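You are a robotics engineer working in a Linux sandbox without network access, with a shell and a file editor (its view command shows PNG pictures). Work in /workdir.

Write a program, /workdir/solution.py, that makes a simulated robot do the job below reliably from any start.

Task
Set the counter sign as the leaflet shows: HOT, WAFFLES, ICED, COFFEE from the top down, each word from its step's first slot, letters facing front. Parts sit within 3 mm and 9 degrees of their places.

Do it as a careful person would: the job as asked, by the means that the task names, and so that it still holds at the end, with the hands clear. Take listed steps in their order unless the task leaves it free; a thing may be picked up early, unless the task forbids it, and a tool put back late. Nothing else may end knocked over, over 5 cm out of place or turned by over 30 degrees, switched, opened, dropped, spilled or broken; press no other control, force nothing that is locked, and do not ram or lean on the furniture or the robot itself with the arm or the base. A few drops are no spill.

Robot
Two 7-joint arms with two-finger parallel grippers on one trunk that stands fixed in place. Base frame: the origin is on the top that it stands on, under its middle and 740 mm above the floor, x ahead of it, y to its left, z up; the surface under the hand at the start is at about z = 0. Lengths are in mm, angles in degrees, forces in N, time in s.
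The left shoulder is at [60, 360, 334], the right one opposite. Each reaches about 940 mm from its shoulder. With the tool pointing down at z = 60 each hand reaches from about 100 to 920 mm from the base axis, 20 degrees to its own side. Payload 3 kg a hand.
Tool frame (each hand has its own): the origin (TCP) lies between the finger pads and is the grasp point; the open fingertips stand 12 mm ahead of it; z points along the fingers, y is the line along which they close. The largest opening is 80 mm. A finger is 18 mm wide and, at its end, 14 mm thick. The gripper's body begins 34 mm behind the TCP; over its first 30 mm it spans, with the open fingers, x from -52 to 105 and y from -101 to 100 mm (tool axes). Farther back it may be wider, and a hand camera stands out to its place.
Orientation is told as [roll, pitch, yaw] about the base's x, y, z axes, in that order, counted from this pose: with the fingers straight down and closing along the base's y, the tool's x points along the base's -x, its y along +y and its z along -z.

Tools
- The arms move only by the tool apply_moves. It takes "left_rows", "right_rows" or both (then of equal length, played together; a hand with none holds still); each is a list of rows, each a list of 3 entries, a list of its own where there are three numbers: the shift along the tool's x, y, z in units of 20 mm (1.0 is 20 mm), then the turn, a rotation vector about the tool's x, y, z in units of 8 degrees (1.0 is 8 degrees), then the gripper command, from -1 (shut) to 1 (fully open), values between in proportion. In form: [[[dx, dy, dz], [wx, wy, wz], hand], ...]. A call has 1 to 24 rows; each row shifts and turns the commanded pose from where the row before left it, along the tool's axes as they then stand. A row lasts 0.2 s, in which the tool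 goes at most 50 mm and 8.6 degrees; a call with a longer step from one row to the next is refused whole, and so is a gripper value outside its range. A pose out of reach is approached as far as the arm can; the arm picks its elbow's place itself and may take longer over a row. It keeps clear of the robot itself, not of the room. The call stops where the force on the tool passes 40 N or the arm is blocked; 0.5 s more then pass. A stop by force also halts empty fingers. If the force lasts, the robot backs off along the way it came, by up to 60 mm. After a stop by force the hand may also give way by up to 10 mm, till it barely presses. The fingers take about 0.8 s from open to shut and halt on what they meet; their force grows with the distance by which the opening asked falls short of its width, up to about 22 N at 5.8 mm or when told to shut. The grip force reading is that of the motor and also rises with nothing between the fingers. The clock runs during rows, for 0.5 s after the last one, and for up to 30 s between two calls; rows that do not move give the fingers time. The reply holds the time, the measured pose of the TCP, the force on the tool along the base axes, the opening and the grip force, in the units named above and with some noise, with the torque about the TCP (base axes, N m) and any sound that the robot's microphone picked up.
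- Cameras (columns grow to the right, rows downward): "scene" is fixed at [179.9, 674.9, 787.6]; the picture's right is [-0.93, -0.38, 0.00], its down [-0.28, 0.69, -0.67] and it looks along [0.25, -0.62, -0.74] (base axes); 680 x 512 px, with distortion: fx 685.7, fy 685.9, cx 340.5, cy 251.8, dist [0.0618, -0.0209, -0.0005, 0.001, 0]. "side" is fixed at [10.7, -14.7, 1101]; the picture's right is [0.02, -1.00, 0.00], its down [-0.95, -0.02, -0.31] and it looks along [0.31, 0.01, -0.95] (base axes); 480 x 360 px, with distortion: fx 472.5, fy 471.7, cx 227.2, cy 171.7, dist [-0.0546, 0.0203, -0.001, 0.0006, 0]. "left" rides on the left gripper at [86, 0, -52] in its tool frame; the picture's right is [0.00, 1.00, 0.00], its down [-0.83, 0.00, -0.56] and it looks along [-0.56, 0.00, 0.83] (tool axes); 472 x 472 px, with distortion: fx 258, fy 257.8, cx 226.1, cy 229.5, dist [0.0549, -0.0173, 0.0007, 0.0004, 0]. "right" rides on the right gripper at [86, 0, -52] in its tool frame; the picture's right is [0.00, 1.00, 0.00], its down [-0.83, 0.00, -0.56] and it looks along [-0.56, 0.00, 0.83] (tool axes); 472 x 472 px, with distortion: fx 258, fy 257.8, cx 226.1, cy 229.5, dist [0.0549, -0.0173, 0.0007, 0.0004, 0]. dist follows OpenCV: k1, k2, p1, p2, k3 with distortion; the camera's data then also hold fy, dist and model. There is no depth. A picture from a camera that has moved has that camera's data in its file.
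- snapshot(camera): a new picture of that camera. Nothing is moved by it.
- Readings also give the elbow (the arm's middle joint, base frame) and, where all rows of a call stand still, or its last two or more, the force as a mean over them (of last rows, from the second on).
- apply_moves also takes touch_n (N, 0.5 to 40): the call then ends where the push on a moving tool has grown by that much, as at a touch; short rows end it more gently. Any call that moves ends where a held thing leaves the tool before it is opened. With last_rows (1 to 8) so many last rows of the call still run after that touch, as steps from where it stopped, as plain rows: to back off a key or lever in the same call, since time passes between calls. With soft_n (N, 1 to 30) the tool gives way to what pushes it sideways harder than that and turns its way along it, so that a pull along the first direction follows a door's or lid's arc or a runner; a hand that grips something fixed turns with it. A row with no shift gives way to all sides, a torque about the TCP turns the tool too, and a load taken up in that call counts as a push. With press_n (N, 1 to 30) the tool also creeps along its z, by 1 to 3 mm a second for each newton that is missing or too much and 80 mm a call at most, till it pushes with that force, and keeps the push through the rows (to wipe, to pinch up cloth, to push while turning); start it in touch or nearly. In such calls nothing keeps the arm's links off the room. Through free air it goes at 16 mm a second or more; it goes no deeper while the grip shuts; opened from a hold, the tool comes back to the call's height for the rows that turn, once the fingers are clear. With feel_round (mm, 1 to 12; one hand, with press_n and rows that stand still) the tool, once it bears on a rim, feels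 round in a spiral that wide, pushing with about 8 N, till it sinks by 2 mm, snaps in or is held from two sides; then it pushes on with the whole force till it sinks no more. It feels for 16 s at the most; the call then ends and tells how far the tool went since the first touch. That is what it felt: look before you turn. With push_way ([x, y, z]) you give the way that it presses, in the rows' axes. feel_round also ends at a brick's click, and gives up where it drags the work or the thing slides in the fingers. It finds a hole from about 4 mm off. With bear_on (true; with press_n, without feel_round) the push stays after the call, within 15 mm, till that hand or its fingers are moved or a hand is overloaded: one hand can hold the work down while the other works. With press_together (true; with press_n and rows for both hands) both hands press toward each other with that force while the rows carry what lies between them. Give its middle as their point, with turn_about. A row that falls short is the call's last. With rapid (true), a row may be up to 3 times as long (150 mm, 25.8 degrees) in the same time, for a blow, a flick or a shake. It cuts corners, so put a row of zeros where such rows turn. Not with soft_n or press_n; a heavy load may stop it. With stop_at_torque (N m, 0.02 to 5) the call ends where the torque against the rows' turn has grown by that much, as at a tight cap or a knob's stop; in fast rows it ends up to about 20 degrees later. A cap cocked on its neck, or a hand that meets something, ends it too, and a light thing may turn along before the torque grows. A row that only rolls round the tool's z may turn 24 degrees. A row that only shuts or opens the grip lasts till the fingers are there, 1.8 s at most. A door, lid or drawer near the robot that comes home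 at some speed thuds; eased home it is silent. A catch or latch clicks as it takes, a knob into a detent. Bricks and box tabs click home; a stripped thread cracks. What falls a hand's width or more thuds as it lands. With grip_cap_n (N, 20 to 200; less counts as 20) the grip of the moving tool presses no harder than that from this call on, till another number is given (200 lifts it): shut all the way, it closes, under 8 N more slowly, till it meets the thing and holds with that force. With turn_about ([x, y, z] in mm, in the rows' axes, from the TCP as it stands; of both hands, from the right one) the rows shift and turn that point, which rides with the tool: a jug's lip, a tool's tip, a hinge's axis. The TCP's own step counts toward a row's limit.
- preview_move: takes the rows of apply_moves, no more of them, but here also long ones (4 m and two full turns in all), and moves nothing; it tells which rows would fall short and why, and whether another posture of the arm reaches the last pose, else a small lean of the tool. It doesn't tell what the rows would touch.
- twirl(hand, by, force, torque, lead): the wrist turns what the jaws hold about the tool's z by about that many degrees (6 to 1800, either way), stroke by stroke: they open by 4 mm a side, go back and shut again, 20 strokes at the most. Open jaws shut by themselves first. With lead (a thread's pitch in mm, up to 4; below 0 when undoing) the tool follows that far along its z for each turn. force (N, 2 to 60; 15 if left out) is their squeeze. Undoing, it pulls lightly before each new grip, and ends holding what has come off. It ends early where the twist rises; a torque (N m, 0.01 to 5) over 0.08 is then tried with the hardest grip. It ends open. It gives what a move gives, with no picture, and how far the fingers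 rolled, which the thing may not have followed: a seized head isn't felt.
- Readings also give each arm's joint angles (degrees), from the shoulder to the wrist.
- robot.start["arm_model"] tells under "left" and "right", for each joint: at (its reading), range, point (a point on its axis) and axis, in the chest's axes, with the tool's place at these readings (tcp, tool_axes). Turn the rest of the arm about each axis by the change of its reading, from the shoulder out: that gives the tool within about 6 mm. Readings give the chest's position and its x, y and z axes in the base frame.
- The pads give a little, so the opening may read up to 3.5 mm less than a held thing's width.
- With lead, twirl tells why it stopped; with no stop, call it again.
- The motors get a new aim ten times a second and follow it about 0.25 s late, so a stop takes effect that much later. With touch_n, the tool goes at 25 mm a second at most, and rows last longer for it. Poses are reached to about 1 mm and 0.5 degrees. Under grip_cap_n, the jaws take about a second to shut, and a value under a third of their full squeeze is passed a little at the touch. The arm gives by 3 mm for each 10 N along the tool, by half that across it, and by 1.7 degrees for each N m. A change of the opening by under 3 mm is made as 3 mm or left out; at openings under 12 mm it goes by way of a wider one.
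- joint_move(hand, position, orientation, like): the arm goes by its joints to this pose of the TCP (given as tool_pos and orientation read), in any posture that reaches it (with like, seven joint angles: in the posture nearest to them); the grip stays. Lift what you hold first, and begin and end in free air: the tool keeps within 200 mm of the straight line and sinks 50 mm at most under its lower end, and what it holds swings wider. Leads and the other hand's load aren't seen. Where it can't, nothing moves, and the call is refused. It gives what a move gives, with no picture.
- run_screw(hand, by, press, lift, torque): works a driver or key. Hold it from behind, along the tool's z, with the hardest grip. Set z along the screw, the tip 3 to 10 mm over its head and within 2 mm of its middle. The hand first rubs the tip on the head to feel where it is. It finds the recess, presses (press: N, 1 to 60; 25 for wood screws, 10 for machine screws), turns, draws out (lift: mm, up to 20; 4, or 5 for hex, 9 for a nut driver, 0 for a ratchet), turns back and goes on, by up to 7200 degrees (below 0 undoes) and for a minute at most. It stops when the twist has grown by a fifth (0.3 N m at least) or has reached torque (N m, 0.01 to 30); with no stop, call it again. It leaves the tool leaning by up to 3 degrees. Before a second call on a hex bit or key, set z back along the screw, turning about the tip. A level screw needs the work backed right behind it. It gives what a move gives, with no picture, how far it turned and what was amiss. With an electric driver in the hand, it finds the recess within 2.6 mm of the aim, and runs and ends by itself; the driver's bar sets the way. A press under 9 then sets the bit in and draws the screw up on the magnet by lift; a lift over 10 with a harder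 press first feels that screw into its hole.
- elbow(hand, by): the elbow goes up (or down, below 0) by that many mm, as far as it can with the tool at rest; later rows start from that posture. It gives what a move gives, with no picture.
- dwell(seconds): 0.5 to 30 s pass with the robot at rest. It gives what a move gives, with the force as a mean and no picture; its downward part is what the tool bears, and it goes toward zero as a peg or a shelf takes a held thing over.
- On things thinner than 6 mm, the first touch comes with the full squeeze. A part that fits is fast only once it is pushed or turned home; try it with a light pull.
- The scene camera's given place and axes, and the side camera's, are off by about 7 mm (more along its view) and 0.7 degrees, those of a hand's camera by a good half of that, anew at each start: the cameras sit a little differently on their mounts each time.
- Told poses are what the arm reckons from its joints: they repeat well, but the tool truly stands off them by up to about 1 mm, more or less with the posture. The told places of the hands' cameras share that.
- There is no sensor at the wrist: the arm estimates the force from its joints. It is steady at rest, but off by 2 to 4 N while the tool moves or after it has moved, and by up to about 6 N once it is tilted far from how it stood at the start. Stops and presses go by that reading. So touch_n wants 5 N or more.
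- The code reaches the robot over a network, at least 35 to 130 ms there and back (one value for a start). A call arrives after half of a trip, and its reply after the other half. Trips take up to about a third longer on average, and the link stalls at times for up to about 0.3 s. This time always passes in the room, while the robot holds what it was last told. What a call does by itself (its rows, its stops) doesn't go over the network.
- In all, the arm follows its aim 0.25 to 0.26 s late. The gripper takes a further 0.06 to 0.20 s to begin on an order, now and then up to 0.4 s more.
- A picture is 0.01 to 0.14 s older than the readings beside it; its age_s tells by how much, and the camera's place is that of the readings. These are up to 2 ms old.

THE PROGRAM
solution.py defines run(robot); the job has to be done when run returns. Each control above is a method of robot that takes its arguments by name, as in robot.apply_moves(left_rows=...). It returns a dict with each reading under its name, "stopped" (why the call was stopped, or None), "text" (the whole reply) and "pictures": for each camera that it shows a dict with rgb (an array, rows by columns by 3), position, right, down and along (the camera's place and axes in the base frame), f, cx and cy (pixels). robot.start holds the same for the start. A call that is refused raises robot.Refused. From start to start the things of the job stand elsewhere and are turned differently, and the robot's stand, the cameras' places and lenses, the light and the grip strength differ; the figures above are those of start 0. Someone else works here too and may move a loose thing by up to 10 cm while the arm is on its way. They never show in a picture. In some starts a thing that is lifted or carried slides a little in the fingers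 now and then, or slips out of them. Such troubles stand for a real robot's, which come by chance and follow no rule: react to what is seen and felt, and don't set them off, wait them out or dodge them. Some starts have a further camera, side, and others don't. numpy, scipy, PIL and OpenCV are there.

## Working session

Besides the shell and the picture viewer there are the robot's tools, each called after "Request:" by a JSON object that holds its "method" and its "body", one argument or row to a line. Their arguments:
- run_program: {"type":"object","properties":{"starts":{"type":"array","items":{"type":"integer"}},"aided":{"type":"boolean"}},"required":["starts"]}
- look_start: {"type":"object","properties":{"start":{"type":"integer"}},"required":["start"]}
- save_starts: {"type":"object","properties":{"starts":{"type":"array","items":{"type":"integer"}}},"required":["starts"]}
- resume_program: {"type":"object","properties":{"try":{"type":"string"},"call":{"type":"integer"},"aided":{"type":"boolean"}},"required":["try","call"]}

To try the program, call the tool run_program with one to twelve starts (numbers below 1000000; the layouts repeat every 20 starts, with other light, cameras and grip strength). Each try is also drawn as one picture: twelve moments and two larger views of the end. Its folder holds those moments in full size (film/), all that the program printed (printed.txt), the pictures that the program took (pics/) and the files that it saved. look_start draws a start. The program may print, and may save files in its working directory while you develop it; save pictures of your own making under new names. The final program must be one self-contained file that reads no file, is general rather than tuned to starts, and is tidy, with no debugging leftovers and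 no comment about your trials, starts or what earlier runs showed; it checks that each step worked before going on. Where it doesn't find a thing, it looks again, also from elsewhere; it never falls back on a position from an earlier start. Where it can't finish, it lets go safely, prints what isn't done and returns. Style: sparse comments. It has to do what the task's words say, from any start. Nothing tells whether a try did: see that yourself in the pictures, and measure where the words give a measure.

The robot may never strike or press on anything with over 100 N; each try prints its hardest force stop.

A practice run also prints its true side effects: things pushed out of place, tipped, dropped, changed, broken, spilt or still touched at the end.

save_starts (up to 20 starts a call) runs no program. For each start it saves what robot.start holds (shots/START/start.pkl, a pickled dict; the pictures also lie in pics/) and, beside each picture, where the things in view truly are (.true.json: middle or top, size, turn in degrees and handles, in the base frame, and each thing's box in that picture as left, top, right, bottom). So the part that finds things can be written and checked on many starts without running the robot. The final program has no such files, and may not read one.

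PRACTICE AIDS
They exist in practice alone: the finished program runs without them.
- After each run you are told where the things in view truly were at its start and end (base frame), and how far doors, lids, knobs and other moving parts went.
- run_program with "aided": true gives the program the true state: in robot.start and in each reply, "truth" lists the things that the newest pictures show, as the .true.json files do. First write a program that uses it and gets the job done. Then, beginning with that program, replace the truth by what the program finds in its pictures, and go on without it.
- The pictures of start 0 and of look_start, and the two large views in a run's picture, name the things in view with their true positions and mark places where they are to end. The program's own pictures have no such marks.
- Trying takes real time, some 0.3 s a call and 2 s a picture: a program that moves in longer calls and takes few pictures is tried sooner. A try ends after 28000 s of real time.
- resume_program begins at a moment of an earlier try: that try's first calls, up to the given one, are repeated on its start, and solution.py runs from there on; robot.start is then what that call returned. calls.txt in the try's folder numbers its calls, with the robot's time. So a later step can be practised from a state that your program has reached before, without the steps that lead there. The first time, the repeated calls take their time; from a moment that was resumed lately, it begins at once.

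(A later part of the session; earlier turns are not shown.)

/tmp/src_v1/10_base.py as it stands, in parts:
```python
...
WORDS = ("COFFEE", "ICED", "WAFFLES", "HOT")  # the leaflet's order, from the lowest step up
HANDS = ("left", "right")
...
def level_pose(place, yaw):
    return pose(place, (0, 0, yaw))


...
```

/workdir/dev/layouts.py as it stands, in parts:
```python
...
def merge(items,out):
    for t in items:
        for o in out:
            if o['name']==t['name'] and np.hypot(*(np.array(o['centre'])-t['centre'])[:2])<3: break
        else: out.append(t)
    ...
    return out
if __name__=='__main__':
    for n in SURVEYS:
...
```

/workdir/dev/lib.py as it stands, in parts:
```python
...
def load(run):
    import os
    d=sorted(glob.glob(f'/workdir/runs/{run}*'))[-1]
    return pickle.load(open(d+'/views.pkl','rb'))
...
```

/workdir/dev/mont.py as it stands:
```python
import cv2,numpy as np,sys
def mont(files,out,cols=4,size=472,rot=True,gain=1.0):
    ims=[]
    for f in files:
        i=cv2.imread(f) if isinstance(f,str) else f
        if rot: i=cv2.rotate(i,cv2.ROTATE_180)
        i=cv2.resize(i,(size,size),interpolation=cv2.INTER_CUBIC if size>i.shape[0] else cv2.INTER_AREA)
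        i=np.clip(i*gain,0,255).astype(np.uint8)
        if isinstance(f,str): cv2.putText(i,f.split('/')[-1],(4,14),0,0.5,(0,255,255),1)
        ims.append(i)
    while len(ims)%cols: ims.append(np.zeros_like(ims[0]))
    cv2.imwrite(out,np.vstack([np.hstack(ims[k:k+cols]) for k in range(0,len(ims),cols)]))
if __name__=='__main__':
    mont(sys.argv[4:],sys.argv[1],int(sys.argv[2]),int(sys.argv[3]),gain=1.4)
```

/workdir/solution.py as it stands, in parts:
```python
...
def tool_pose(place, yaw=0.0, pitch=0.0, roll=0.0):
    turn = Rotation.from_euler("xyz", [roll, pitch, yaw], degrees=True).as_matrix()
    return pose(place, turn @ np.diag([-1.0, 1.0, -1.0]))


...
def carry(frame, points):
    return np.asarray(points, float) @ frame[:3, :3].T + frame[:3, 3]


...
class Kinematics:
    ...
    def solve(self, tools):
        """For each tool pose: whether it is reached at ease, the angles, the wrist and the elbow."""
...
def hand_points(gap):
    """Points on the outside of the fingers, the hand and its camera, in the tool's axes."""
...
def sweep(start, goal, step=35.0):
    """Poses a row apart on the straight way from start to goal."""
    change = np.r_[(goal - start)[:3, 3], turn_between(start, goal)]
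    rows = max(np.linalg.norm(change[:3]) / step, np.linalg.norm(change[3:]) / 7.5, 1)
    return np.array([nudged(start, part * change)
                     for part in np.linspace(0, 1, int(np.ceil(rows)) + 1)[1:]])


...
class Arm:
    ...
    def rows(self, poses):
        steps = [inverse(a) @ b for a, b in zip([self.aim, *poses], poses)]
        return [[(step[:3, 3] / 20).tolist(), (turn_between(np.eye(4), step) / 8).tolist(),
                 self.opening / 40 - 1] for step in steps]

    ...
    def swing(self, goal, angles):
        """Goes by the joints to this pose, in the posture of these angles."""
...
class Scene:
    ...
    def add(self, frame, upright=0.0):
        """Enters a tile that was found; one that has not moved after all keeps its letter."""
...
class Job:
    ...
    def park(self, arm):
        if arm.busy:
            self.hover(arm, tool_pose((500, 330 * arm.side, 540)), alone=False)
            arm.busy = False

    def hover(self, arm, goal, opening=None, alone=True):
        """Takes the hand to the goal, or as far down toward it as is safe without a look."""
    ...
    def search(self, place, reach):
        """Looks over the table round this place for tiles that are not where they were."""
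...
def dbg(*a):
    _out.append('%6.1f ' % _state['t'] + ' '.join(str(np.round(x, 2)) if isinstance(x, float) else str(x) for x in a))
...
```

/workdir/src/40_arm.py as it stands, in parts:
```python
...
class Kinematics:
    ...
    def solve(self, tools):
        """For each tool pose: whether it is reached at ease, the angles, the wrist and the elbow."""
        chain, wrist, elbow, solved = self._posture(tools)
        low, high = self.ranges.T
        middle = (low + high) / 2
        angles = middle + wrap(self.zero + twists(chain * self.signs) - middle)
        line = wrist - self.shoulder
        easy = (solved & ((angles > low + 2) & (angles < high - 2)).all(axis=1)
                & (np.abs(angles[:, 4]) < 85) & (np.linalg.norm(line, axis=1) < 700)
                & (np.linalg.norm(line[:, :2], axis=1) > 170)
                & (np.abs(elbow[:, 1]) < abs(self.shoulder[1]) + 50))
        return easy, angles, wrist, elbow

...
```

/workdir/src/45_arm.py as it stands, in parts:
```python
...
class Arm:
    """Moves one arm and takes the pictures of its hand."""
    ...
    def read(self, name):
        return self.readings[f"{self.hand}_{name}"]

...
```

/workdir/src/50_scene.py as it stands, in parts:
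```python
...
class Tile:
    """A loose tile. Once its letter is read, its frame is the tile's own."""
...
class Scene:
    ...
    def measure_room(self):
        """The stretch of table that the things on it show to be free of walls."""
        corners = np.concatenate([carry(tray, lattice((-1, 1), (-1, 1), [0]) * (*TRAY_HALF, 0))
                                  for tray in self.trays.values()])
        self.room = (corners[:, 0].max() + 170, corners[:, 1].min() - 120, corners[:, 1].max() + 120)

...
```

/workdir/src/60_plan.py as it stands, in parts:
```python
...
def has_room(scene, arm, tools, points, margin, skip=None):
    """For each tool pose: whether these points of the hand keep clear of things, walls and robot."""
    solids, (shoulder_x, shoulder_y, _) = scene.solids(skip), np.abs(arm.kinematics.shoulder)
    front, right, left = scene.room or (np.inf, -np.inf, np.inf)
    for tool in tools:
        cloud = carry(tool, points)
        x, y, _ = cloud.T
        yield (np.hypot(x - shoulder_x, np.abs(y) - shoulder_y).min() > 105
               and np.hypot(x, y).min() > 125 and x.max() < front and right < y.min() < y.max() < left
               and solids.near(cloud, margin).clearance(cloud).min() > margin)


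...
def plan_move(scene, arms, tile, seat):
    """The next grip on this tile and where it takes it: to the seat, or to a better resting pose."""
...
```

Request:
{"method": "run_program", "body": {
  "starts": [41,42,43,44],
  "aided": true
}}

```text
start 41: the program ran to its end; ended at 294 s after 207 calls; force stops 0; side effects: none; picture: runs/015_start41/film.png
truly, at the start (base frame, mm): sign stand middle [368.0, 62.0, 64.0], turned -90.0 degrees; letter c tile middle [266.0, 290.0, 26.0], turned -84.0 degrees; letter o tile middle [252.0, -237.0, 26.0], turned -88.0 degrees; letter f tile middle [350.0, 450.0, 26.0], turned -84.0 degrees; letter f tile middle [253.0, 410.0, 26.0], turned -84.0 degrees; letter e tile middle [458.0, 371.0, 26.0], turned -84.0 degrees; letter e tile middle [355.0, -324.0, 26.0], turned -88.0 degrees; letter i tile middle [254.0, -297.0, 26.0], turned -88.0 degrees; letter c tile middle [349.0, -144.0, 26.0], turned -88.0 degrees; letter e tile middle [452.0, -231.0, 26.0], turned -88.0 degrees; letter d tile middle [464.0, 311.0, 26.0], turned -84.0 degrees; letter w tile middle [314.0, 331.0, 26.0], turned 85.0 degrees; letter a tile middle [250.0, -177.0, 26.0], turned -88.0 degrees; letter f tile middle [450.0, -171.0, 26.0], turned -88.0 degrees; letter f tile middle [454.0, -291.0, 26.0], turned -88.0 degrees; letter l tile middle [368.0, 271.0, 26.0], turned -84.0 degrees
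truly, at the end (base frame, mm): sign stand middle [368.0, 62.0, 64.0], turned -90.0 degrees; letter c tile middle [266.0, 290.0, 26.0], turned -84.0 degrees; letter o tile middle [252.0, -237.0, 26.0], turned -88.0 degrees; letter f tile middle [350.0, 450.0, 26.0], turned -84.0 degrees; letter f tile middle [253.0, 410.0, 26.0], turned -84.0 degrees; letter e tile middle [298.0, 1.0, 38.0], turned -90.0 degrees; letter e tile middle [355.0, -324.0, 26.0], turned -88.0 degrees; letter i tile middle [254.0, -297.0, 26.0], turned -88.0 degrees; letter c tile middle [299.0, 156.0, 38.0], turned -90.0 degrees; letter e tile middle [452.0, -231.0, 26.0], turned -88.0 degrees; letter d tile middle [464.0, 311.0, 26.0], turned -84.0 degrees; letter w tile middle [314.0, 331.0, 26.0], turned 85.0 degrees; letter a tile middle [250.0, -177.0, 26.0], turned -88.0 degrees; letter f tile middle [299.0, 63.0, 38.0], turned -90.0 degrees; letter f tile middle [299.0, 94.0, 38.0], turned -90.0 degrees; letter l tile middle [368.0, 271.0, 26.0], turned -84.0 degrees
 294.5 END seated 6 calls 194 real 169 cpu 22 sounds 0 troubles 12 feel 0

start 42: the program ran to its end; ended at 265 s after 167 calls; force stops 0; side effects: none; picture: runs/015_start42/film.png
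truly, at the start (base frame, mm): sign stand middle [358.0, -37.0, 64.0], turned -93.0 degrees; letter c tile middle [267.0, 200.0, 26.0], turned -91.0 degrees; letter o tile middle [268.0, -313.0, 26.0], turned -90.0 degrees; letter f tile middle [370.0, 348.0, 26.0], turned -91.0 degrees; letter f tile middle [269.0, 320.0, 26.0], turned -91.0 degrees; letter e tile middle [468.0, 257.0, 26.0], turned -91.0 degrees; letter e tile middle [368.0, -403.0, 26.0], turned -90.0 degrees; letter i tile middle [268.0, -373.0, 26.0], turned -90.0 degrees; letter c tile middle [368.0, -223.0, 26.0], turned -90.0 degrees; letter e tile middle [441.0, -289.0, 26.0], turned 89.0 degrees; letter d tile middle [467.0, 197.0, 26.0], turned -91.0 degrees; letter w tile middle [314.0, 213.0, 26.0], turned 168.0 degrees; letter a tile middle [268.0, -253.0, 26.0], turned -90.0 degrees; letter f tile middle [437.0, -331.0, 26.0], turned 103.0 degrees; letter f tile middle [468.0, -373.0, 26.0], turned -90.0 degrees; letter l tile middle [367.0, 168.0, 26.0], turned -91.0 degrees
truly, at the end (base frame, mm): sign stand middle [359.0, -37.0, 64.0], turned -94.0 degrees; letter c tile middle [267.0, 200.0, 26.0], turned -91.0 degrees; letter o tile middle [268.0, -313.0, 26.0], turned -90.0 degrees; letter f tile middle [370.0, 348.0, 26.0], turned -91.0 degrees; letter f tile middle [269.0, 320.0, 26.0], turned -91.0 degrees; letter e tile middle [468.0, 257.0, 26.0], turned -91.0 degrees; letter e tile middle [368.0, -403.0, 26.0], turned -90.0 degrees; letter i tile middle [268.0, -373.0, 26.0], turned -90.0 degrees; letter c tile middle [296.0, 60.0, 38.0], turned -93.0 degrees; letter e tile middle [441.0, -289.0, 26.0], turned 89.0 degrees; letter d tile middle [467.0, 197.0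, 26.0], turned -91.0 degrees; letter w tile middle [314.0, 213.0, 26.0], turned 168.0 degrees; letter a tile middle [268.0, -253.0, 26.0], turned -90.0 degrees; letter f tile middle [292.0, -2.0, 38.0], turned -94.0 degrees; letter f tile middle [468.0, -373.0, 26.0], turned -90.0 degrees; letter l tile middle [367.0, 168.0, 26.0], turned -91.0 degrees
 264.5 END seated 3 calls 155 real 141 cpu 22 sounds 0 troubles 12 feel 0

start 43: the program ran to its end; ended at 339 s after 230 calls; force stops 0; side effects: none; picture: runs/015_start43/film.png
truly, at the start (base frame, mm): sign stand middle [366.0, -43.0, 64.0], turned -89.0 degrees; letter c tile middle [277.0, 193.0, 26.0], turned -91.0 degrees; letter o tile middle [247.0, -317.0, 26.0], turned -92.0 degrees; letter f tile middle [379.0, 341.0, 26.0], turned -91.0 degrees; letter f tile middle [279.0, 313.0, 26.0], turned -91.0 degrees; letter e tile middle [478.0, 250.0, 26.0], turned -91.0 degrees; letter e tile middle [344.0, -410.0, 26.0], turned -92.0 degrees; letter i tile middle [245.0, -377.0, 26.0], turned -92.0 degrees; letter c tile middle [350.0, -231.0, 26.0], turned -92.0 degrees; letter e tile middle [447.0, -324.0, 26.0], turned -92.0 degrees; letter d tile middle [477.0, 190.0, 26.0], turned -91.0 degrees; letter w tile middle [414.0, 280.0, 26.0], turned -132.0 degrees; letter a tile middle [249.0, -257.0, 26.0], turned -92.0 degrees; letter f tile middle [449.0, -264.0, 26.0], turned -92.0 degrees; letter f tile middle [445.0, -384.0, 26.0], turned -92.0 degrees; letter l tile middle [377.0, 161.0, 26.0], turned -91.0 degrees
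truly, at the end (base frame, mm): sign stand middle [366.0, -43.0, 64.0], turned -88.0 degrees; letter c tile middle [277.0, 193.0, 26.0], turned -91.0 degrees; letter o tile middle [247.0, -317.0, 26.0], turned -92.0 degrees; letter f tile middle [296.0, -14.0, 38.0], turned -88.0 degrees; letter f tile middle [279.0, 313.0, 26.0], turned -91.0 degrees; letter e tile middle [478.0, 250.0, 26.0], turned -91.0 degrees; letter e tile middle [344.0, -410.0, 26.0], turned -92.0 degrees; letter i tile middle [245.0, -377.0, 26.0], turned -92.0 degrees; letter c tile middle [294.0, 49.0, 38.0], turned -88.0 degrees; letter e tile middle [299.0, -106.0, 38.0], turned -88.0 degrees; letter d tile middle [477.0, 190.0, 26.0], turned -91.0 degrees; letter w tile middle [414.0, 280.0, 26.0], turned -132.0 degrees; letter a tile middle [249.0, -257.0, 26.0], turned -92.0 degrees; letter f tile middle [449.0, -264.0, 26.0], turned -92.0 degrees; letter f tile middle [297.0, -45.0, 38.0], turned -88.0 degrees; letter l tile middle [377.0, 161.0, 26.0], turned -91.0 degrees
 339.4 END seated 6 calls 218 real 187 cpu 24 sounds 0 troubles 12 feel 0

start 44: the program ran to its end; ended at 14 s after 9 calls; force stops 0; side effects: none; picture: runs/015_start44/film.png
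truly, at the start (base frame, mm): sign stand middle [343.0, 68.0, 64.0], turned 7.0 degrees; letter c tile middle [279.0, 282.0, 26.0], turned -87.0 degrees; letter o tile middle [263.0, -219.0, 26.0], turned -89.0 degrees; letter f tile middle [370.0, 437.0, 26.0], turned -87.0 degrees; letter f tile middle [272.0, 402.0, 26.0], turned -87.0 degrees; letter e tile middle [475.0, 353.0, 26.0], turned -87.0 degrees; letter e tile middle [365.0, -307.0, 26.0], turned -89.0 degrees; letter i tile middle [264.0, -279.0, 26.0], turned -89.0 degrees; letter c tile middle [361.0, -127.0, 26.0], turned -89.0 degrees; letter e tile middle [463.0, -214.0, 26.0], turned -89.0 degrees; letter d tile middle [478.0, 293.0, 26.0], turned -87.0 degrees; letter w tile middle [315.0, 371.0, 26.0], turned -129.0 degrees; letter a tile middle [262.0, -159.0, 26.0], turned -89.0 degrees; letter f tile middle [461.0, -154.0, 26.0], turned -89.0 degrees; letter f tile middle [464.0, -274.0, 26.0], turned -89.0 degrees; letter l tile middle [380.0, 258.0, 26.0], turned -87.0 degrees
truly, at the end (base frame, mm): sign stand middle [343.0, 68.0, 64.0], turned 7.0 degrees; letter c tile middle [279.0, 282.0, 26.0], turned -87.0 degrees; letter o tile middle [263.0, -219.0, 26.0], turned -89.0 degrees; letter f tile middle [370.0, 437.0, 26.0], turned -87.0 degrees; letter f tile middle [272.0, 402.0, 26.0], turned -87.0 degrees; letter e tile middle [475.0, 353.0, 26.0], turned -87.0 degrees; letter e tile middle [365.0, -307.0, 26.0], turned -89.0 degrees; letter i tile middle [264.0, -279.0, 26.0], turned -89.0 degrees; letter c tile middle [361.0, -127.0, 26.0], turned -89.0 degrees; letter e tile middle [463.0, -214.0, 26.0], turned -89.0 degrees; letter d tile middle [478.0, 293.0,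 26.0], turned -87.0 degrees; letter w tile middle [315.0, 371.0, 26.0], turned -129.0 degrees; letter a tile middle [262.0, -159.0, 26.0], turned -89.0 degrees; letter f tile middle [461.0, -154.0, 26.0], turned -89.0 degrees; letter f tile middle [464.0, -274.0, 26.0], turned -89.0 degrees; letter l tile middle [380.0, 258.0, 26.0], turned -87.0 degrees
EXC <run_path>.Trouble: the left arm has no way to [327.  59. 269.]
  14.3 END seated 0 calls 9 real 8 cpu 1 sounds 0 troubles 0 feel 0
```

```bash
cd /workdir && for s in 41 42 43; do echo == $s; ./lg 015_start$s "TROUBLE|STOP|LOST|ELBOW|no look|FEEL" 150 | head -8; done; grep -n -m1 -A32 FILL runs/015_start41/out.txt | cut -c1-150; tail -22 runs/015_start44/out.txt | cut -c1-150 | head -12
```

```text
== 41
  48.5   no look the right arm has no way to [ 365. -270.  109.]
  58.6   no look the right arm has no way to [ 278. -139.  109.]
  72.2   no look the left arm has no way to [367. 335. 113.]
  95.8   no look a move of the right arm was refused: it found no way there; nothing moved
 285.3 TROUBLE a move of the left arm was refused: it found no way there; nothing moved
 285.3 TROUBLE a move of the left arm was refused: it found no way there; nothing moved
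 285.3 TROUBLE a move of the left arm was refused: it found no way there; nothing moved
 285.3 TROUBLE a move of the left arm was refused: it found no way there; nothing moved
== 42
  57.1   ELBOW rows [  21.79 -369.    658.33] [-23.9, -215.0, 614.0]
  59.3   ELBOW rows [ 102.43 -338.54  657.22] [61.1, -251.1, 641.9]
  63.6   ELBOW rows [-134.83 -392.94  594.15] [-135.1, -182.8, 527.0]
  84.3   no look the left arm has no way to [360. 256. 114.]
 254.4 TROUBLE a move of the right arm was refused: it found no way there; nothing moved
 254.4 TROUBLE a move of the right arm was refused: it found no way there; nothing moved
 254.4 TROUBLE a move of the right arm was refused: it found no way there; nothing moved
 254.4 TROUBLE a move of the right arm was refused: it found no way there; nothing moved
== 43
  67.6   ELBOW rows [-108.62  405.1   610.29] [-76.1, 500.0, 596.0]
  79.1   no look the right arm has no way to [ 362. -278.  106.]
  81.9   no look the right arm has no way to [ 381. -270.  121.]
  81.9   no look the right arm has no way to [ 374. -229.  121.]
 100.3   ELBOW rows [-115.06 -367.6   609.85] [-112.0, -272.0, 596.9]
 328.8 TROUBLE a move of the left arm was refused: it found no way there; nothing moved
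 330.4 TROUBLE a move of the left arm was refused: it found no way there; nothing moved
 330.4 TROUBLE a move of the left arm was refused: it found no way there; nothing moved
119: 100.8 FILL C [ 348.61 -143.61   26.  ] -88 right 14.0 seat
120- 102.5     mv rows r [275. 330. 157.] [ 0.09 -0.44 -0.26] gap 80.0
121- 104.9     mv joint r [389. 104. 181.] [-0.29 -0.56  0.22] gap 80.0
122- 107.2     mv joint r [ 349. -144.  156.] [-0.31 -0.69  0.1 ] gap 80.0
123- 108.5     mv rows r [ 349. -144.  152.] [-0.01  0.01 -0.4 ] gap 27.6
124- 108.5   [view 14]
125- 108.5   refit [ 0.86 -0.21 -0.06  0.    0.   -0.02] 10 1.00
126- 113.2     mv rows r [ 349. -144.   71.] [ 0.23  0.22 -0.44] gap 27.6
127- 113.2   [view 15]
128- 113.2   refit [-0.08  0.55 -0.24  0.    0.    0.39] 14 0.93
129- 114.5     mv rows r [ 349. -144.   51.] [ 0.23  1.32 -0.24] gap 27.6
130- 115.5     mv rows r [ 350. -143.   51.] [ 0.07  0.89 -0.08] gap 13.6
131- 115.5   gap 13.6 [-1.21  0.17 -0.14]
132- 115.5   [view 16]
133- 115.5   in hand [ 0.18  0.51  0.29  0.38 -0.16 -0.32] 9 1.00 foot [-0.01  0.65]
134- 117.7     mv rows r [ 350. -143.  191.] [-0.14  0.67  0.43] gap 13.6
135- 119.8     mv joint r [355.   4. 203.] [ 0.3  -0.96  0.06] gap 13.6
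136- 121.1     mv joint r [299. 156. 191.] [-0.05 -0.47 -0.16] gap 13.6
137- 121.1   [view 17]
138- 121.1   in hand [-0.4   0.49 -0.35  0.18 -0.16  0.33] 11 1.00 foot [-0.05  0.54]
139- 121.1   stand [ 0.43 -0.17 -0.02 -0.  ] 44 1.00 [0.08 0.05 0.15]
140- 126.8     mv rows r [299. 156.  85.] [0.02 0.2  0.54] gap 13.6
141- 126.8   [view 18]
142- 126.8   in hand [-0.05  0.51 -0.11  0.38 -0.57  0.43] 11 1.00 foot [0.23 0.64]
143- 126.8   stand [-0.04  0.    0.12 -0.02] 61 0.95 [0.06 0.04 0.08]
144- 127.8     mv rows r [298. 156.  76.] [-0.59 -0.41  0.44] gap 13.6
145- 127.8   at [ 0.41  0.59 -0.44]
146- 129.4     mv rows r [298. 156.  63.] [-0.09 -0.11  0.04] gap 13.6
147- 129.4   down [ 0.11  0.09 -0.54] [-1.0, -0.8, 1.2] None
148- 130.7     mv rows r [298. 156.  63.] [-0.27  0.01  0.03] gap 17.6
149- 131.6     mv rows r [298. 156.  88.] [-0.5   0.11  0.02] gap 17.6
150- 131.6 FILL O [ 384.98 -188.69   26.  ] -19 right 14.0 seat
151- 133.1     mv rows r [298. 156. 156.] [-0.38  0.08 -0.3 ] gap 17.6
  14.3   [view 1]
  14.3 EXC Traceback (most recent call last):
  File "solution.py", line 1573, in run
    _state['job'].run()
    ~~~~~~~~~~~~~~~~~^^
  File "solution.py", line 1520, in run
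    self.survey()
    ~~~~~~~~~~~^^
  File "solution.py", line 1279, in survey
    self.calibrate(arm)
    ~~~~~~~~~~~~~~^^^^^
  File "solution.py", line 1307, in calibrate
```

```bash
cd /workdir && for s in 41 42 43; do echo == $s; grep -m1 -B9 -A3 TROUBLE runs/015_start$s/out.txt | cut -c1-150; done; grep -m1 -B5 -A3 "no look a move" runs/015_start41/out.txt | cut -c1-150; grep -B4 -A1 ELBOW runs/015_start42/out.txt | cut -c1-150 | head -24; tail -3 runs/015_start41/calls.txt | cut -c1-400
```

```text
== 41
 278.2     mv rows l [298.   0.  76.] [-0.41  0.7  -0.23] gap 13.6
 278.2   at [ 0.7  -0.41  0.23]
 279.7     mv rows l [298.   0.  63.] [ 0.19  0.6  -0.33] gap 13.6
 279.7   down [ 0.6   0.19 -0.17] [-1.0, -1.6, 2.1] None
 281.0     mv rows l [298.   0.  63.] [ 0.14  0.55 -0.35] gap 17.6
 282.0     mv rows l [298.   0.  88.] [-0.59  0.31 -0.46] gap 17.6
 282.0 FILL I [ 253.44 -296.88   26.  ] -88 left 26.0 [ 292.   -295.82   26.  ]
 283.7     mv rows l [298.   1. 156.] [-0.64  0.24 -0.02] gap 17.6
 285.3     mv joint l [ 301. -158.  167.] [ 0.32 -0.3  -0.47] gap 17.6
 285.3 TROUBLE a move of the left arm was refused: it found no way there; nothing moved
 285.3 FILL I [ 253.44 -296.88   26.  ] -88 left 26.0 [ 292.   -295.82   26.  ]
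 285.3 TROUBLE a move of the left arm was refused: it found no way there; nothing moved
 285.3 FILL I [ 253.44 -296.88   26.  ] -88 left 26.0 [ 292.   -295.82   26.  ]
== 42
 246.8     mv rows r [291.  -1.  75.] [ 0.55 -0.45 -0.08] gap 13.6
 246.8   at [ 0.41 -0.58  0.08]
 248.4     mv rows r [291.  -1.  63.] [ 0.45 -0.05  0.52] gap 13.6
 248.4   down [ 0.02 -0.45 -1.02] [-1.2, 0.0, 3.8] None
 249.7     mv rows r [291.  -1.  63.] [ 0.24 -0.04  0.39] gap 17.6
 250.7     mv rows r [292.  -1.  88.] [ 0.28 -0.23  0.39] gap 17.6
 250.7 FILL F [270.14 319.74  26.  ] -91 right 14.0 seat
 252.5     mv rows r [292.  -2. 156.] [-0.09 -0.67 -0.1 ] gap 17.6
 254.4     mv joint r [308. 172. 169.] [-0.29  0.2   0.1 ] gap 17.6
 254.4 TROUBLE a move of the right arm was refused: it found no way there; nothing moved
 254.4 FILL F [270.14 319.74  26.  ] -91 right 14.0 seat
 254.4 TROUBLE a move of the right arm was refused: it found no way there; nothing moved
 254.4 FILL F [270.14 319.74  26.  ] -91 right 14.0 seat
== 43
 317.2     mv rows r [ 299. -107.   64.] [-0.62  0.41 -0.32] gap 16.9
 318.2     mv rows r [ 299. -107.   89.] [ 0.63 -0.29 -0.54] gap 17.9
 318.2 FILL I [ 245.77 -377.16   26.  ] -92 left 26.0 [ 292.   -382.87   26.  ]
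 319.9     mv rows r [ 299. -107.  156.] [-0.23 -0.02 -0.66] gap 17.9
 321.6     mv joint r [ 465. -169.  331.] [ 0.52 -0.64  0.4 ] gap 17.9
 323.2     mv joint r [ 500. -330.  540.] [ 0.2 -0.1 -0.3] gap 17.9
 324.7     mv joint l [569. 155. 484.] [ 0.31 -1.2  -0.49] gap 17.9
 327.0     mv joint l [553. -52. 399.] [0.62 1.28 0.17] gap 17.9
 328.8     mv joint l [ 440. -246.  287.] [-0.35  0.7   0.5 ] gap 17.9
 328.8 TROUBLE a move of the left arm was refused: it found no way there; nothing moved
 328.8 FILL I [ 245.77 -377.16   26.  ] -92 left 26.0 [ 292.   -382.87   26.  ]
 330.4     mv joint l [ 351. -322.  224.] [-0.46  1.21 -0.01] gap 17.9
 330.4 TROUBLE a move of the left arm was refused: it found no way there; nothing moved
  89.4     mv joint l [504. 347. 365.] [-0.37 -0.51 -0.06] gap 80.0
  91.0     mv joint l [500. 330. 540.] [0.2 0.  0. ] gap 80.0
  93.1     mv joint r [ 566. -176.  475.] [ 0.43 -0.23  0.33] gap 80.0
  94.4     mv joint r [560.  11. 388.] [-0.41 -0.53 -0.1 ] gap 80.0
  95.8     mv joint r [465. 195. 281.] [-0.42 -0.32  0.26] gap 80.0
  95.8   no look a move of the right arm was refused: it found no way there; nothing moved
  97.0     mv joint r [376. 272. 219.] [-0.48 -0.47 -0.18] gap 80.0
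  98.0     mv joint r [275. 330. 157.] [-0.52 -0.42  0.35] gap 80.0
 100.8     mv rows r [275. 330. 103.] [-0.02  0.08 -0.08] gap 80.0
  48.0   tile [ 340.98 -335.55   26.  ] 145 20 1.00 -0.7
  48.0   tile [ 268.1  -373.16   26.  ] 90 20 1.00 -0.4
  48.0 missing 0
  54.6     mv joint r [ 370. -301.  304.] [-0.39  0.41 -0.25] gap 80.0
  57.1   ELBOW rows [  21.79 -369.    658.33] [-23.9, -215.0, 614.0]
  57.1     mv rows r [ 370. -301.  154.] [ 1.01 -0.49  0.25] gap 80.0
  59.3   ELBOW rows [ 102.43 -338.54  657.22] [61.1, -251.1, 641.9]
  59.3     mv rows r [ 370. -301.  115.] [ 0.81 -0.29  0.01] gap 80.0
--
  59.3 read [ 368.77 -223.96   26.  ] [ 371.2 -301.6  115.5] 20.17
  59.3   named C [ 368.77 -223.96   26.  ] -90 margin 31
  59.3   named O [ 322.57 -265.63   26.  ] 9 margin 18
  59.3   named F [ 467.84 -374.16   26.  ] -89 margin 14
  63.6   ELBOW rows [-134.83 -392.94  594.15] [-135.1, -182.8, 527.0]
  63.6     mv rows r [ 371. -301.  304.] [ 0.11 -0.22 -0.25] gap 80.0
192 290.9 s joint_move
193 293.0 s joint_move
194 294.5 s joint_move
```

```bash
cd /workdir && cat > exp/e4.py <<'EOF'

def job_run(self):
    L, R = self.arms
    rob = L.robot
    for arm in self.arms: self.park(arm)
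    log = []
    for arm in (L, R):
        s = arm.side
        for yaw in (-90, 0, -180, -45, -135):
            self.hover(arm, tool_pose((400, -100 * s, 330), yaw * s if yaw != -180 else -170 * s))
            for x in (330, 290, 260, 230, 200):
                row = []
                for y in (-220, -260, -300, -340, -380):
                    g = tool_pose((x, y * s, 170), yaw * s)
                    easy, q, w, e = arm.kinematics.solve(g[None])
                    if not easy[0]: row.append('   .   '); continue
                    pv = rob.preview_move(**{arm.hand + '_rows': arm.rows(sweep(arm.aim, g, 60)[-24:])})['text']
                    try: arm.swing(g, q[0]); ok = 'ok'
                    except Trouble as t: ok = 'NO'
                    c = carry(g, hand_points(arm.gap))
                    d = np.hypot(c[:, 0] - 60, np.abs(c[:, 1]) - 360).min()
                    row.append('%s%s%3.0f/%3.0f' % (ok, 's' if 'short' in pv else ' ', d, np.linalg.norm(w[0] - arm.kinematics.shoulder)))
                    if 'short' in pv: log.append(pv)
                dbg('RES', arm.hand, yaw, x, ' | '.join(row))
            self.hover(arm, tool_pose((400, -100 * s, 330), -90 * s))
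    for l in log[:4]: dbg('PV', l[:300])
Job.run = job_run
EOF
cat src/*.py exp/e4.py > solution.py
```

```text
(no output)
```

Request:
{"method": "run_program", "body": {
  "starts": [41],
  "aided": true
}}

```text
start 41: the program ran to its end; ended at 27 s after 54 calls; force stops 0; side effects: none; picture: runs/016_start41/film.png
truly, at the start (base frame, mm): sign stand middle [368.0, 62.0, 64.0], turned -90.0 degrees; letter c tile middle [266.0, 290.0, 26.0], turned -84.0 degrees; letter o tile middle [252.0, -237.0, 26.0], turned -88.0 degrees; letter f tile middle [350.0, 450.0, 26.0], turned -84.0 degrees; letter f tile middle [253.0, 410.0, 26.0], turned -84.0 degrees; letter e tile middle [458.0, 371.0, 26.0], turned -84.0 degrees; letter e tile middle [355.0, -324.0, 26.0], turned -88.0 degrees; letter i tile middle [254.0, -297.0, 26.0], turned -88.0 degrees; letter c tile middle [349.0, -144.0, 26.0], turned -88.0 degrees; letter e tile middle [452.0, -231.0, 26.0], turned -88.0 degrees; letter d tile middle [464.0, 311.0, 26.0], turned -84.0 degrees; letter w tile middle [314.0, 331.0, 26.0], turned 85.0 degrees; letter a tile middle [250.0, -177.0, 26.0], turned -88.0 degrees; letter f tile middle [450.0, -171.0, 26.0], turned -88.0 degrees; letter f tile middle [454.0, -291.0, 26.0], turned -88.0 degrees; letter l tile middle [368.0, 271.0, 26.0], turned -84.0 degrees
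truly, at the end (base frame, mm): sign stand middle [368.0, 62.0, 64.0], turned -90.0 degrees; letter c tile middle [266.0, 290.0, 26.0], turned -84.0 degrees; letter o tile middle [252.0, -237.0, 26.0], turned -88.0 degrees; letter f tile middle [350.0, 450.0, 26.0], turned -84.0 degrees; letter f tile middle [253.0, 410.0, 26.0], turned -84.0 degrees; letter e tile middle [458.0, 371.0, 26.0], turned -84.0 degrees; letter e tile middle [355.0, -324.0, 26.0], turned -88.0 degrees; letter i tile middle [254.0, -297.0, 26.0], turned -88.0 degrees; letter c tile middle [349.0, -144.0, 26.0], turned -88.0 degrees; letter e tile middle [452.0, -231.0, 26.0], turned -88.0 degrees; letter d tile middle [464.0, 311.0, 26.0], turned -84.0 degrees; letter w tile middle [314.0, 331.0, 26.0], turned 85.0 degrees; letter a tile middle [250.0, -177.0, 26.0], turned -88.0 degrees; letter f tile middle [450.0, -171.0, 26.0], turned -88.0 degrees; letter f tile middle [454.0, -291.0, 26.0], turned -88.0 degrees; letter l tile middle [368.0, 271.0, 26.0], turned -84.0 degrees
EXC <run_path>.Trouble: the left arm was stopped: it did not arrive
  27.2 END seated 0 calls 43 real 12 cpu 0 sounds 0 troubles 0 feel 0
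```

```bash
cd /workdir && ./lg 016_start41 "RES|PV|EXC|Trouble" 330 | cut -c8-
```

```text
RES left -90 330 ok 205/554 | ok 185/590 | ok 173/627 | ok 169/664 |    .   
RES left -90 290 ok 173/538 | ok 150/575 | ok 134/613 | ok 129/651 | ok 129/689
RES left -90 260 ok 153/528 | ok 125/565 | NO 105/603 | NO  99/642 | NO  99/680
RES left -90 230 ok 135/518 | NO 103/557 | NO  78/595 | NO  69/634 | NOs 69/673
RES left -90 200 ok 122/511 | NO  85/550 | NO  53/589 | NOs 39/628 | NOs 39/667
EXC Traceback (most recent call last):
se Trouble(f"the {self.hand} arm was stopped: {stopped}")
th>.Trouble: the left arm was stopped: it did not arrive
```

```bash
cd /workdir && grep -B4 -A14 EXC runs/016_start41/out.txt | cut -c1-150; ls shots/0 shots/0/pics; ls shots | wc -l
```

```text
  23.9 RES left -90 230 ok 135/518 | NO 103/557 | NO  78/595 | NO  69/634 | NOs 69/673
  25.2     mv joint l [ 200. -220.  170.] [-0.3 -0.5  0.1] gap 80.0
  25.2 RES left -90 200 ok 122/511 | NO  85/550 | NO  53/589 | NOs 39/628 | NOs 39/667
  27.2     mv rows l [ 200. -220.  306.] [  0.1   0.6 -58.4] gap 80.0
  27.2 EXC Traceback (most recent call last):
  File "solution.py", line 1573, in run
    _state['job'].run()
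    ~~~~~~~~~~~~~~~~~^^
  File "solution.py", line 1606, in job_run
    self.hover(arm, tool_pose((400, -100 * s, 330), -90 * s))
    ~~~~~~~~~~^^^^^^^^^^^^^^^^^^^^^^^^^^^^^^^^^^^^^^^^^^^^^^^
  File "solution.py", line 1240, in hover
    arm.move(way[0], step=20)
    ~~~~~~~~^^^^^^^^^^^^^^^^^
  File "solution.py", line 832, in move
    self.follow(sweep(self.aim, goal, step), **options)
    ~~~~~~~~~~~^^^^^^^^^^^^^^^^^^^^^^^^^^^^^^^^^^^^^^^^
  File "solution.py", line 829, in follow
    raise Trouble(f"the {self.hand} arm was stopped: {stopped}")
shots/0:
pics
start.pkl

shots/0/pics:
000_left.json
000_left.png
000_left.true.json
000_right.json
000_right.png
000_right.true.json
000_scene.json
000_scene.png
000_scene.true.json
000_side.json
000_side.png
000_side.true.json
20
```

```bash
cd /workdir && python3 - <<'EOF'
p='src/40_arm.py'; s=open(p).read()
s=s.replace('''        line = wrist - self.shoulder
''','''        line = wrist - self.shoulder
        links = np.linspace(elbow, wrist, 5)
''')
s=s.replace('''                & (np.linalg.norm(line[:, :2], axis=1) > 170)
''','''                & (np.linalg.norm(line[:, :2], axis=1) > 170)
                & (np.linalg.norm(links[..., :2], axis=2).min(axis=0) > 170)
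''')
open(p,'w').write(s)
p='src/60_plan.py'; s=open(p).read()
s=s.replace("shoulder_y).min() > 105","shoulder_y).min() > 122")
open(p,'w').write(s)
EOF
cat > dev/t_plan.py <<'EOF'
from lib import *
import json,sys
class R:
    def __init__(s,start): s.start=start
def world(n):
    start=pickle.load(open(f'/workdir/shots/{n}/start.pkl','rb')); T=[]
    for f in glob.glob(f'/workdir/shots/{n}/pics/*.true.json'):
        j=json.load(open(f)); merge(j['things'] if isinstance(j,dict) else j,T)
    s=Scene(); rd=dict(start); arms=[Arm(R(start),h,rd) for h in HANDS]
    for t in T:
        if 'stand' in t['name']: s.stand=level_pose((*t['centre'][:2],0),t['yaw'])
        elif 'tile' in t['name']:
            k=Tile(level_pose(t['centre'],t['yaw'])); k.letter=t['name'][7].upper(); s.loose.append(k)
    for side,h in zip((1,-1),HANDS):
        P=np.array([t.frame[:3,3] for t in s.loose if (t.frame[1,3]-s.stand[1,3])*side>0])
        s.trays[h]=level_pose((*(P.min(0)+P.max(0))[:2]/2,0),0)
    s.measure_room()
    return s,arms
if __name__=='__main__':
  for n in range(20):
    s,arms=world(n); out=[]; t0=time.time()
    for t in s.loose:
        step,slot=[(i,w.index(t.letter)) for i,w in enumerate(WORDS) if t.letter in w][0]
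        seat=s.seat(step,slot); p=next(plan_move(s,arms,t,seat),None)
        if p is None: out.append('NONE%s'%t.frame[:2,3].round())
        elif p[1] is not seat:
            g=p[0]; lean=np.degrees(np.arccos(-g.hold[2,2]))
            out.append('%s%s%d/%d'%(t.frame[:2,3].astype(int),g.arm.hand[0],g.width,round(lean)))
    print(n,len(s.loose),'%.1fs'%(time.time()-t0),' '.join(out))
EOF
cd dev && python3 t_plan.py
```

```text
0 15 1.7s [ 268 -313]l26/20 [260 309]r26/20 [ 368 -403]r14/20 [ 268 -373]r26/35
1 15 1.8s [266 290]r26/20 [ 252 -237]l26/20 [350 450]l14/20 [253 410]l26/35 [ 254 -297]l26/20
2 15 1.4s [ 268 -313]l26/20 [270 320]r26/20 [ 368 -403]r14/20 [ 268 -373]r26/35
3 15 2.5s [ 247 -317]l26/20 [279 313]r26/20 [ 344 -410]r14/20 [ 245 -377]r26/35 [ 249 -257]l26/20
4 15 1.8s [272 401]l26/35 [ 264 -279]l26/20
5 15 2.4s [ 268 -363]l26/20 [ 368 -453]r14/0 [ 268 -423]r26/35 [ 468 -363]r14/0 [ 268 -303]l26/20
6 15 1.7s [ 263 -316]l26/20 [242 299]r26/20 [ 363 -406]r14/20 [ 263 -376]r26/35 [ 463 -316]r26/0 [ 263 -256]l26/20
7 15 1.2s [ 211 -318]l26/32 [239 307]r26/20 [ 313 -406]r26/20 NONE[ 213. -378.] [ 210 -258]l26/35
8 15 1.2s [ 257 -263]l26/20 [294 360]r26/20 [ 252 -323]l26/20
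9 15 2.2s [ 255 -333]l26/20 [270 296]r26/20 [ 352 -426]r14/20 [ 253 -393]r26/35 [430 216]l14/0 [ 257 -273]l26/20
10 15 1.8s [ 268 -313]l26/20 [268 297]r26/20 [ 368 -403]r14/20 [ 268 -373]r26/35 [ 468 -313]r26/0
11 15 1.5s [ 268 -313]l26/20 [271 322]r26/20 [ 368 -403]r14/20 [ 268 -373]r26/35
12 15 1.0s [271 290]r26/20 [274 410]l26/35
13 15 1.7s [ 235 -318]l26/20 [242 318]r26/20 [ 331 -412]r26/20 [ 232 -378]r26/45 [ 238 -258]l26/20
14 15 2.9s NONE[225. 183.] NONE[ 218. -313.] NONE[330. 330.] NONE[229. 303.] [ 318 -403]r26/20 [ 218 -373]r26/45 NONE[ 318. -223.] [ 379 -364]r14/0 [ 218 -253]l26/20 NONE[ 418. -253.] NONE[ 418. -373.]
15 15 1.5s [ 254 -312]l26/20 [262 317]r26/20 [ 355 -401]r14/20 [ 255 -372]l26/20 [ 254 -252]l26/20
16 15 1.9s [187 187]r26/35 [ 218 -313]l26/32 NONE[189. 307.] [ 318 -403]r26/20 [ 218 -373]r26/45 [ 418 -313]r26/0 [ 218 -253]l26/20
17 15 1.4s [ 268 -313]l26/20 [267 297]r26/20 [ 368 -403]r14/20 [ 268 -373]r26/35
18 15 1.4s [ 268 -313]l26/20 [273 301]r26/20 [ 368 -403]r14/20 [ 268 -373]r26/35
19 15 1.4s [264 275]r26/20 [363 425]l14/20 [263 395]l26/35 [ 268 -273]l26/20
```

```bash
cd /workdir && cat > exp/e5.py <<'EOF'

import re
def job_run(self):
    L, R = self.arms
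    rob = L.robot
    for arm in self.arms: self.park(arm)
    seen = set()
    def probe(arm, poses):
        pv = rob.preview_move(**{arm.hand + '_rows': arm.rows(poses)})['text']
        key = re.sub(r'[-\d.]+', '#', pv)[:120]
        if key not in seen: seen.add(key); dbg('PV', pv[:330].replace('\n', ' / '))
        m = re.search(r'[Rr]ows? (\d+)', pv)
        return (int(m.group(1)) if m and 'short' in pv else None), pv
    arm = L
    self.hover(arm, tool_pose((330, 0, 330), -90))
    for yaw in (-90, 0):
      for z in (63, 130, 200):
        row = []
        for y in (150, 100, 50, 0, -50, -100, -150, -200, -250, -300, -360):
            P = [tool_pose((x, y, z), yaw) for x in np.linspace(295, 163, 23)]
            k, pv = probe(arm, [tool_pose((330, y, z), yaw)] + P)
            if k is None: row.append('  -    '); continue
            g = P[max(k - 3, 0)]; c = carry(g, hand_points(14)); e, q, w, el = arm.kinematics.solve(g[None])
            row.append('%3.0f:%3.0f/%3.0f/%3.0f' % (g[0, 3], np.hypot(c[:, 0], c[:, 1]).min(), np.hypot(c[:, 0] - 60, np.abs(c[:, 1]) - 360).min(), np.linalg.norm(np.linspace(el, w, 9)[..., :2], axis=2).min()))
        dbg('RES', yaw, z, ' '.join(row))
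    for yaw, pitch in ((-90, 0), (0, 0), (0, 30), (0, -30)):
      self.hover(arm, tool_pose((440, 360, 330), yaw, pitch))
      for z in (51, 124, 200):
            P = [tool_pose((x, 360, z), yaw, pitch) for x in np.linspace(420, 156, 23)]
            k, pv = probe(arm, [tool_pose((440, 360, z), yaw, pitch)] + P)
            g = P[max(k - 3, 0)] if k else P[-1]; c = carry(g, hand_points(14)); e, q, w, el = arm.kinematics.solve(g[None])
            dbg('RES own', yaw, pitch, z, g[0, 3], e[0], q[0].round(), np.hypot(c[:, 0] - 60, np.abs(c[:, 1]) - 360).min().round(), np.linalg.norm(w[0] - arm.kinematics.shoulder).round(), pv[:110])
Job.run = job_run
EOF
cat src/*.py exp/e5.py > solution.py
```

```text
(no output)
```

Request:
{"method": "run_program", "body": {
  "starts": [41],
  "aided": true
}}

```text
start 41: the program ran to its end; ended at 22 s after 88 calls; force stops 0; side effects: none; picture: runs/017_start41/film.png
truly, at the start (base frame, mm): sign stand middle [368.0, 62.0, 64.0], turned -90.0 degrees; letter c tile middle [266.0, 290.0, 26.0], turned -84.0 degrees; letter o tile middle [252.0, -237.0, 26.0], turned -88.0 degrees; letter f tile middle [350.0, 450.0, 26.0], turned -84.0 degrees; letter f tile middle [253.0, 410.0, 26.0], turned -84.0 degrees; letter e tile middle [458.0, 371.0, 26.0], turned -84.0 degrees; letter e tile middle [355.0, -324.0, 26.0], turned -88.0 degrees; letter i tile middle [254.0, -297.0, 26.0], turned -88.0 degrees; letter c tile middle [349.0, -144.0, 26.0], turned -88.0 degrees; letter e tile middle [452.0, -231.0, 26.0], turned -88.0 degrees; letter d tile middle [464.0, 311.0, 26.0], turned -84.0 degrees; letter w tile middle [314.0, 331.0, 26.0], turned 85.0 degrees; letter a tile middle [250.0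, -177.0, 26.0], turned -88.0 degrees; letter f tile middle [450.0, -171.0, 26.0], turned -88.0 degrees; letter f tile middle [454.0, -291.0, 26.0], turned -88.0 degrees; letter l tile middle [368.0, 271.0, 26.0], turned -84.0 degrees
truly, at the end (base frame, mm): sign stand middle [368.0, 62.0, 64.0], turned -90.0 degrees; letter c tile middle [266.0, 290.0, 26.0], turned -84.0 degrees; letter o tile middle [252.0, -237.0, 26.0], turned -88.0 degrees; letter f tile middle [350.0, 450.0, 26.0], turned -84.0 degrees; letter f tile middle [253.0, 410.0, 26.0], turned -84.0 degrees; letter e tile middle [458.0, 371.0, 26.0], turned -84.0 degrees; letter e tile middle [355.0, -324.0, 26.0], turned -88.0 degrees; letter i tile middle [254.0, -297.0, 26.0], turned -88.0 degrees; letter c tile middle [349.0, -144.0, 26.0], turned -88.0 degrees; letter e tile middle [452.0, -231.0, 26.0], turned -88.0 degrees; letter d tile middle [464.0, 311.0, 26.0], turned -84.0 degrees; letter w tile middle [314.0, 331.0, 26.0], turned 85.0 degrees; letter a tile middle [250.0, -177.0, 26.0], turned -88.0 degrees; letter f tile middle [450.0, -171.0, 26.0], turned -88.0 degrees; letter f tile middle [454.0, -291.0, 26.0], turned -88.0 degrees; letter l tile middle [368.0, 271.0, 26.0], turned -84.0 degrees
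  21.7 END seated 0 calls 88 real 22 cpu 1 sounds 0 troubles 0 feel 0
```

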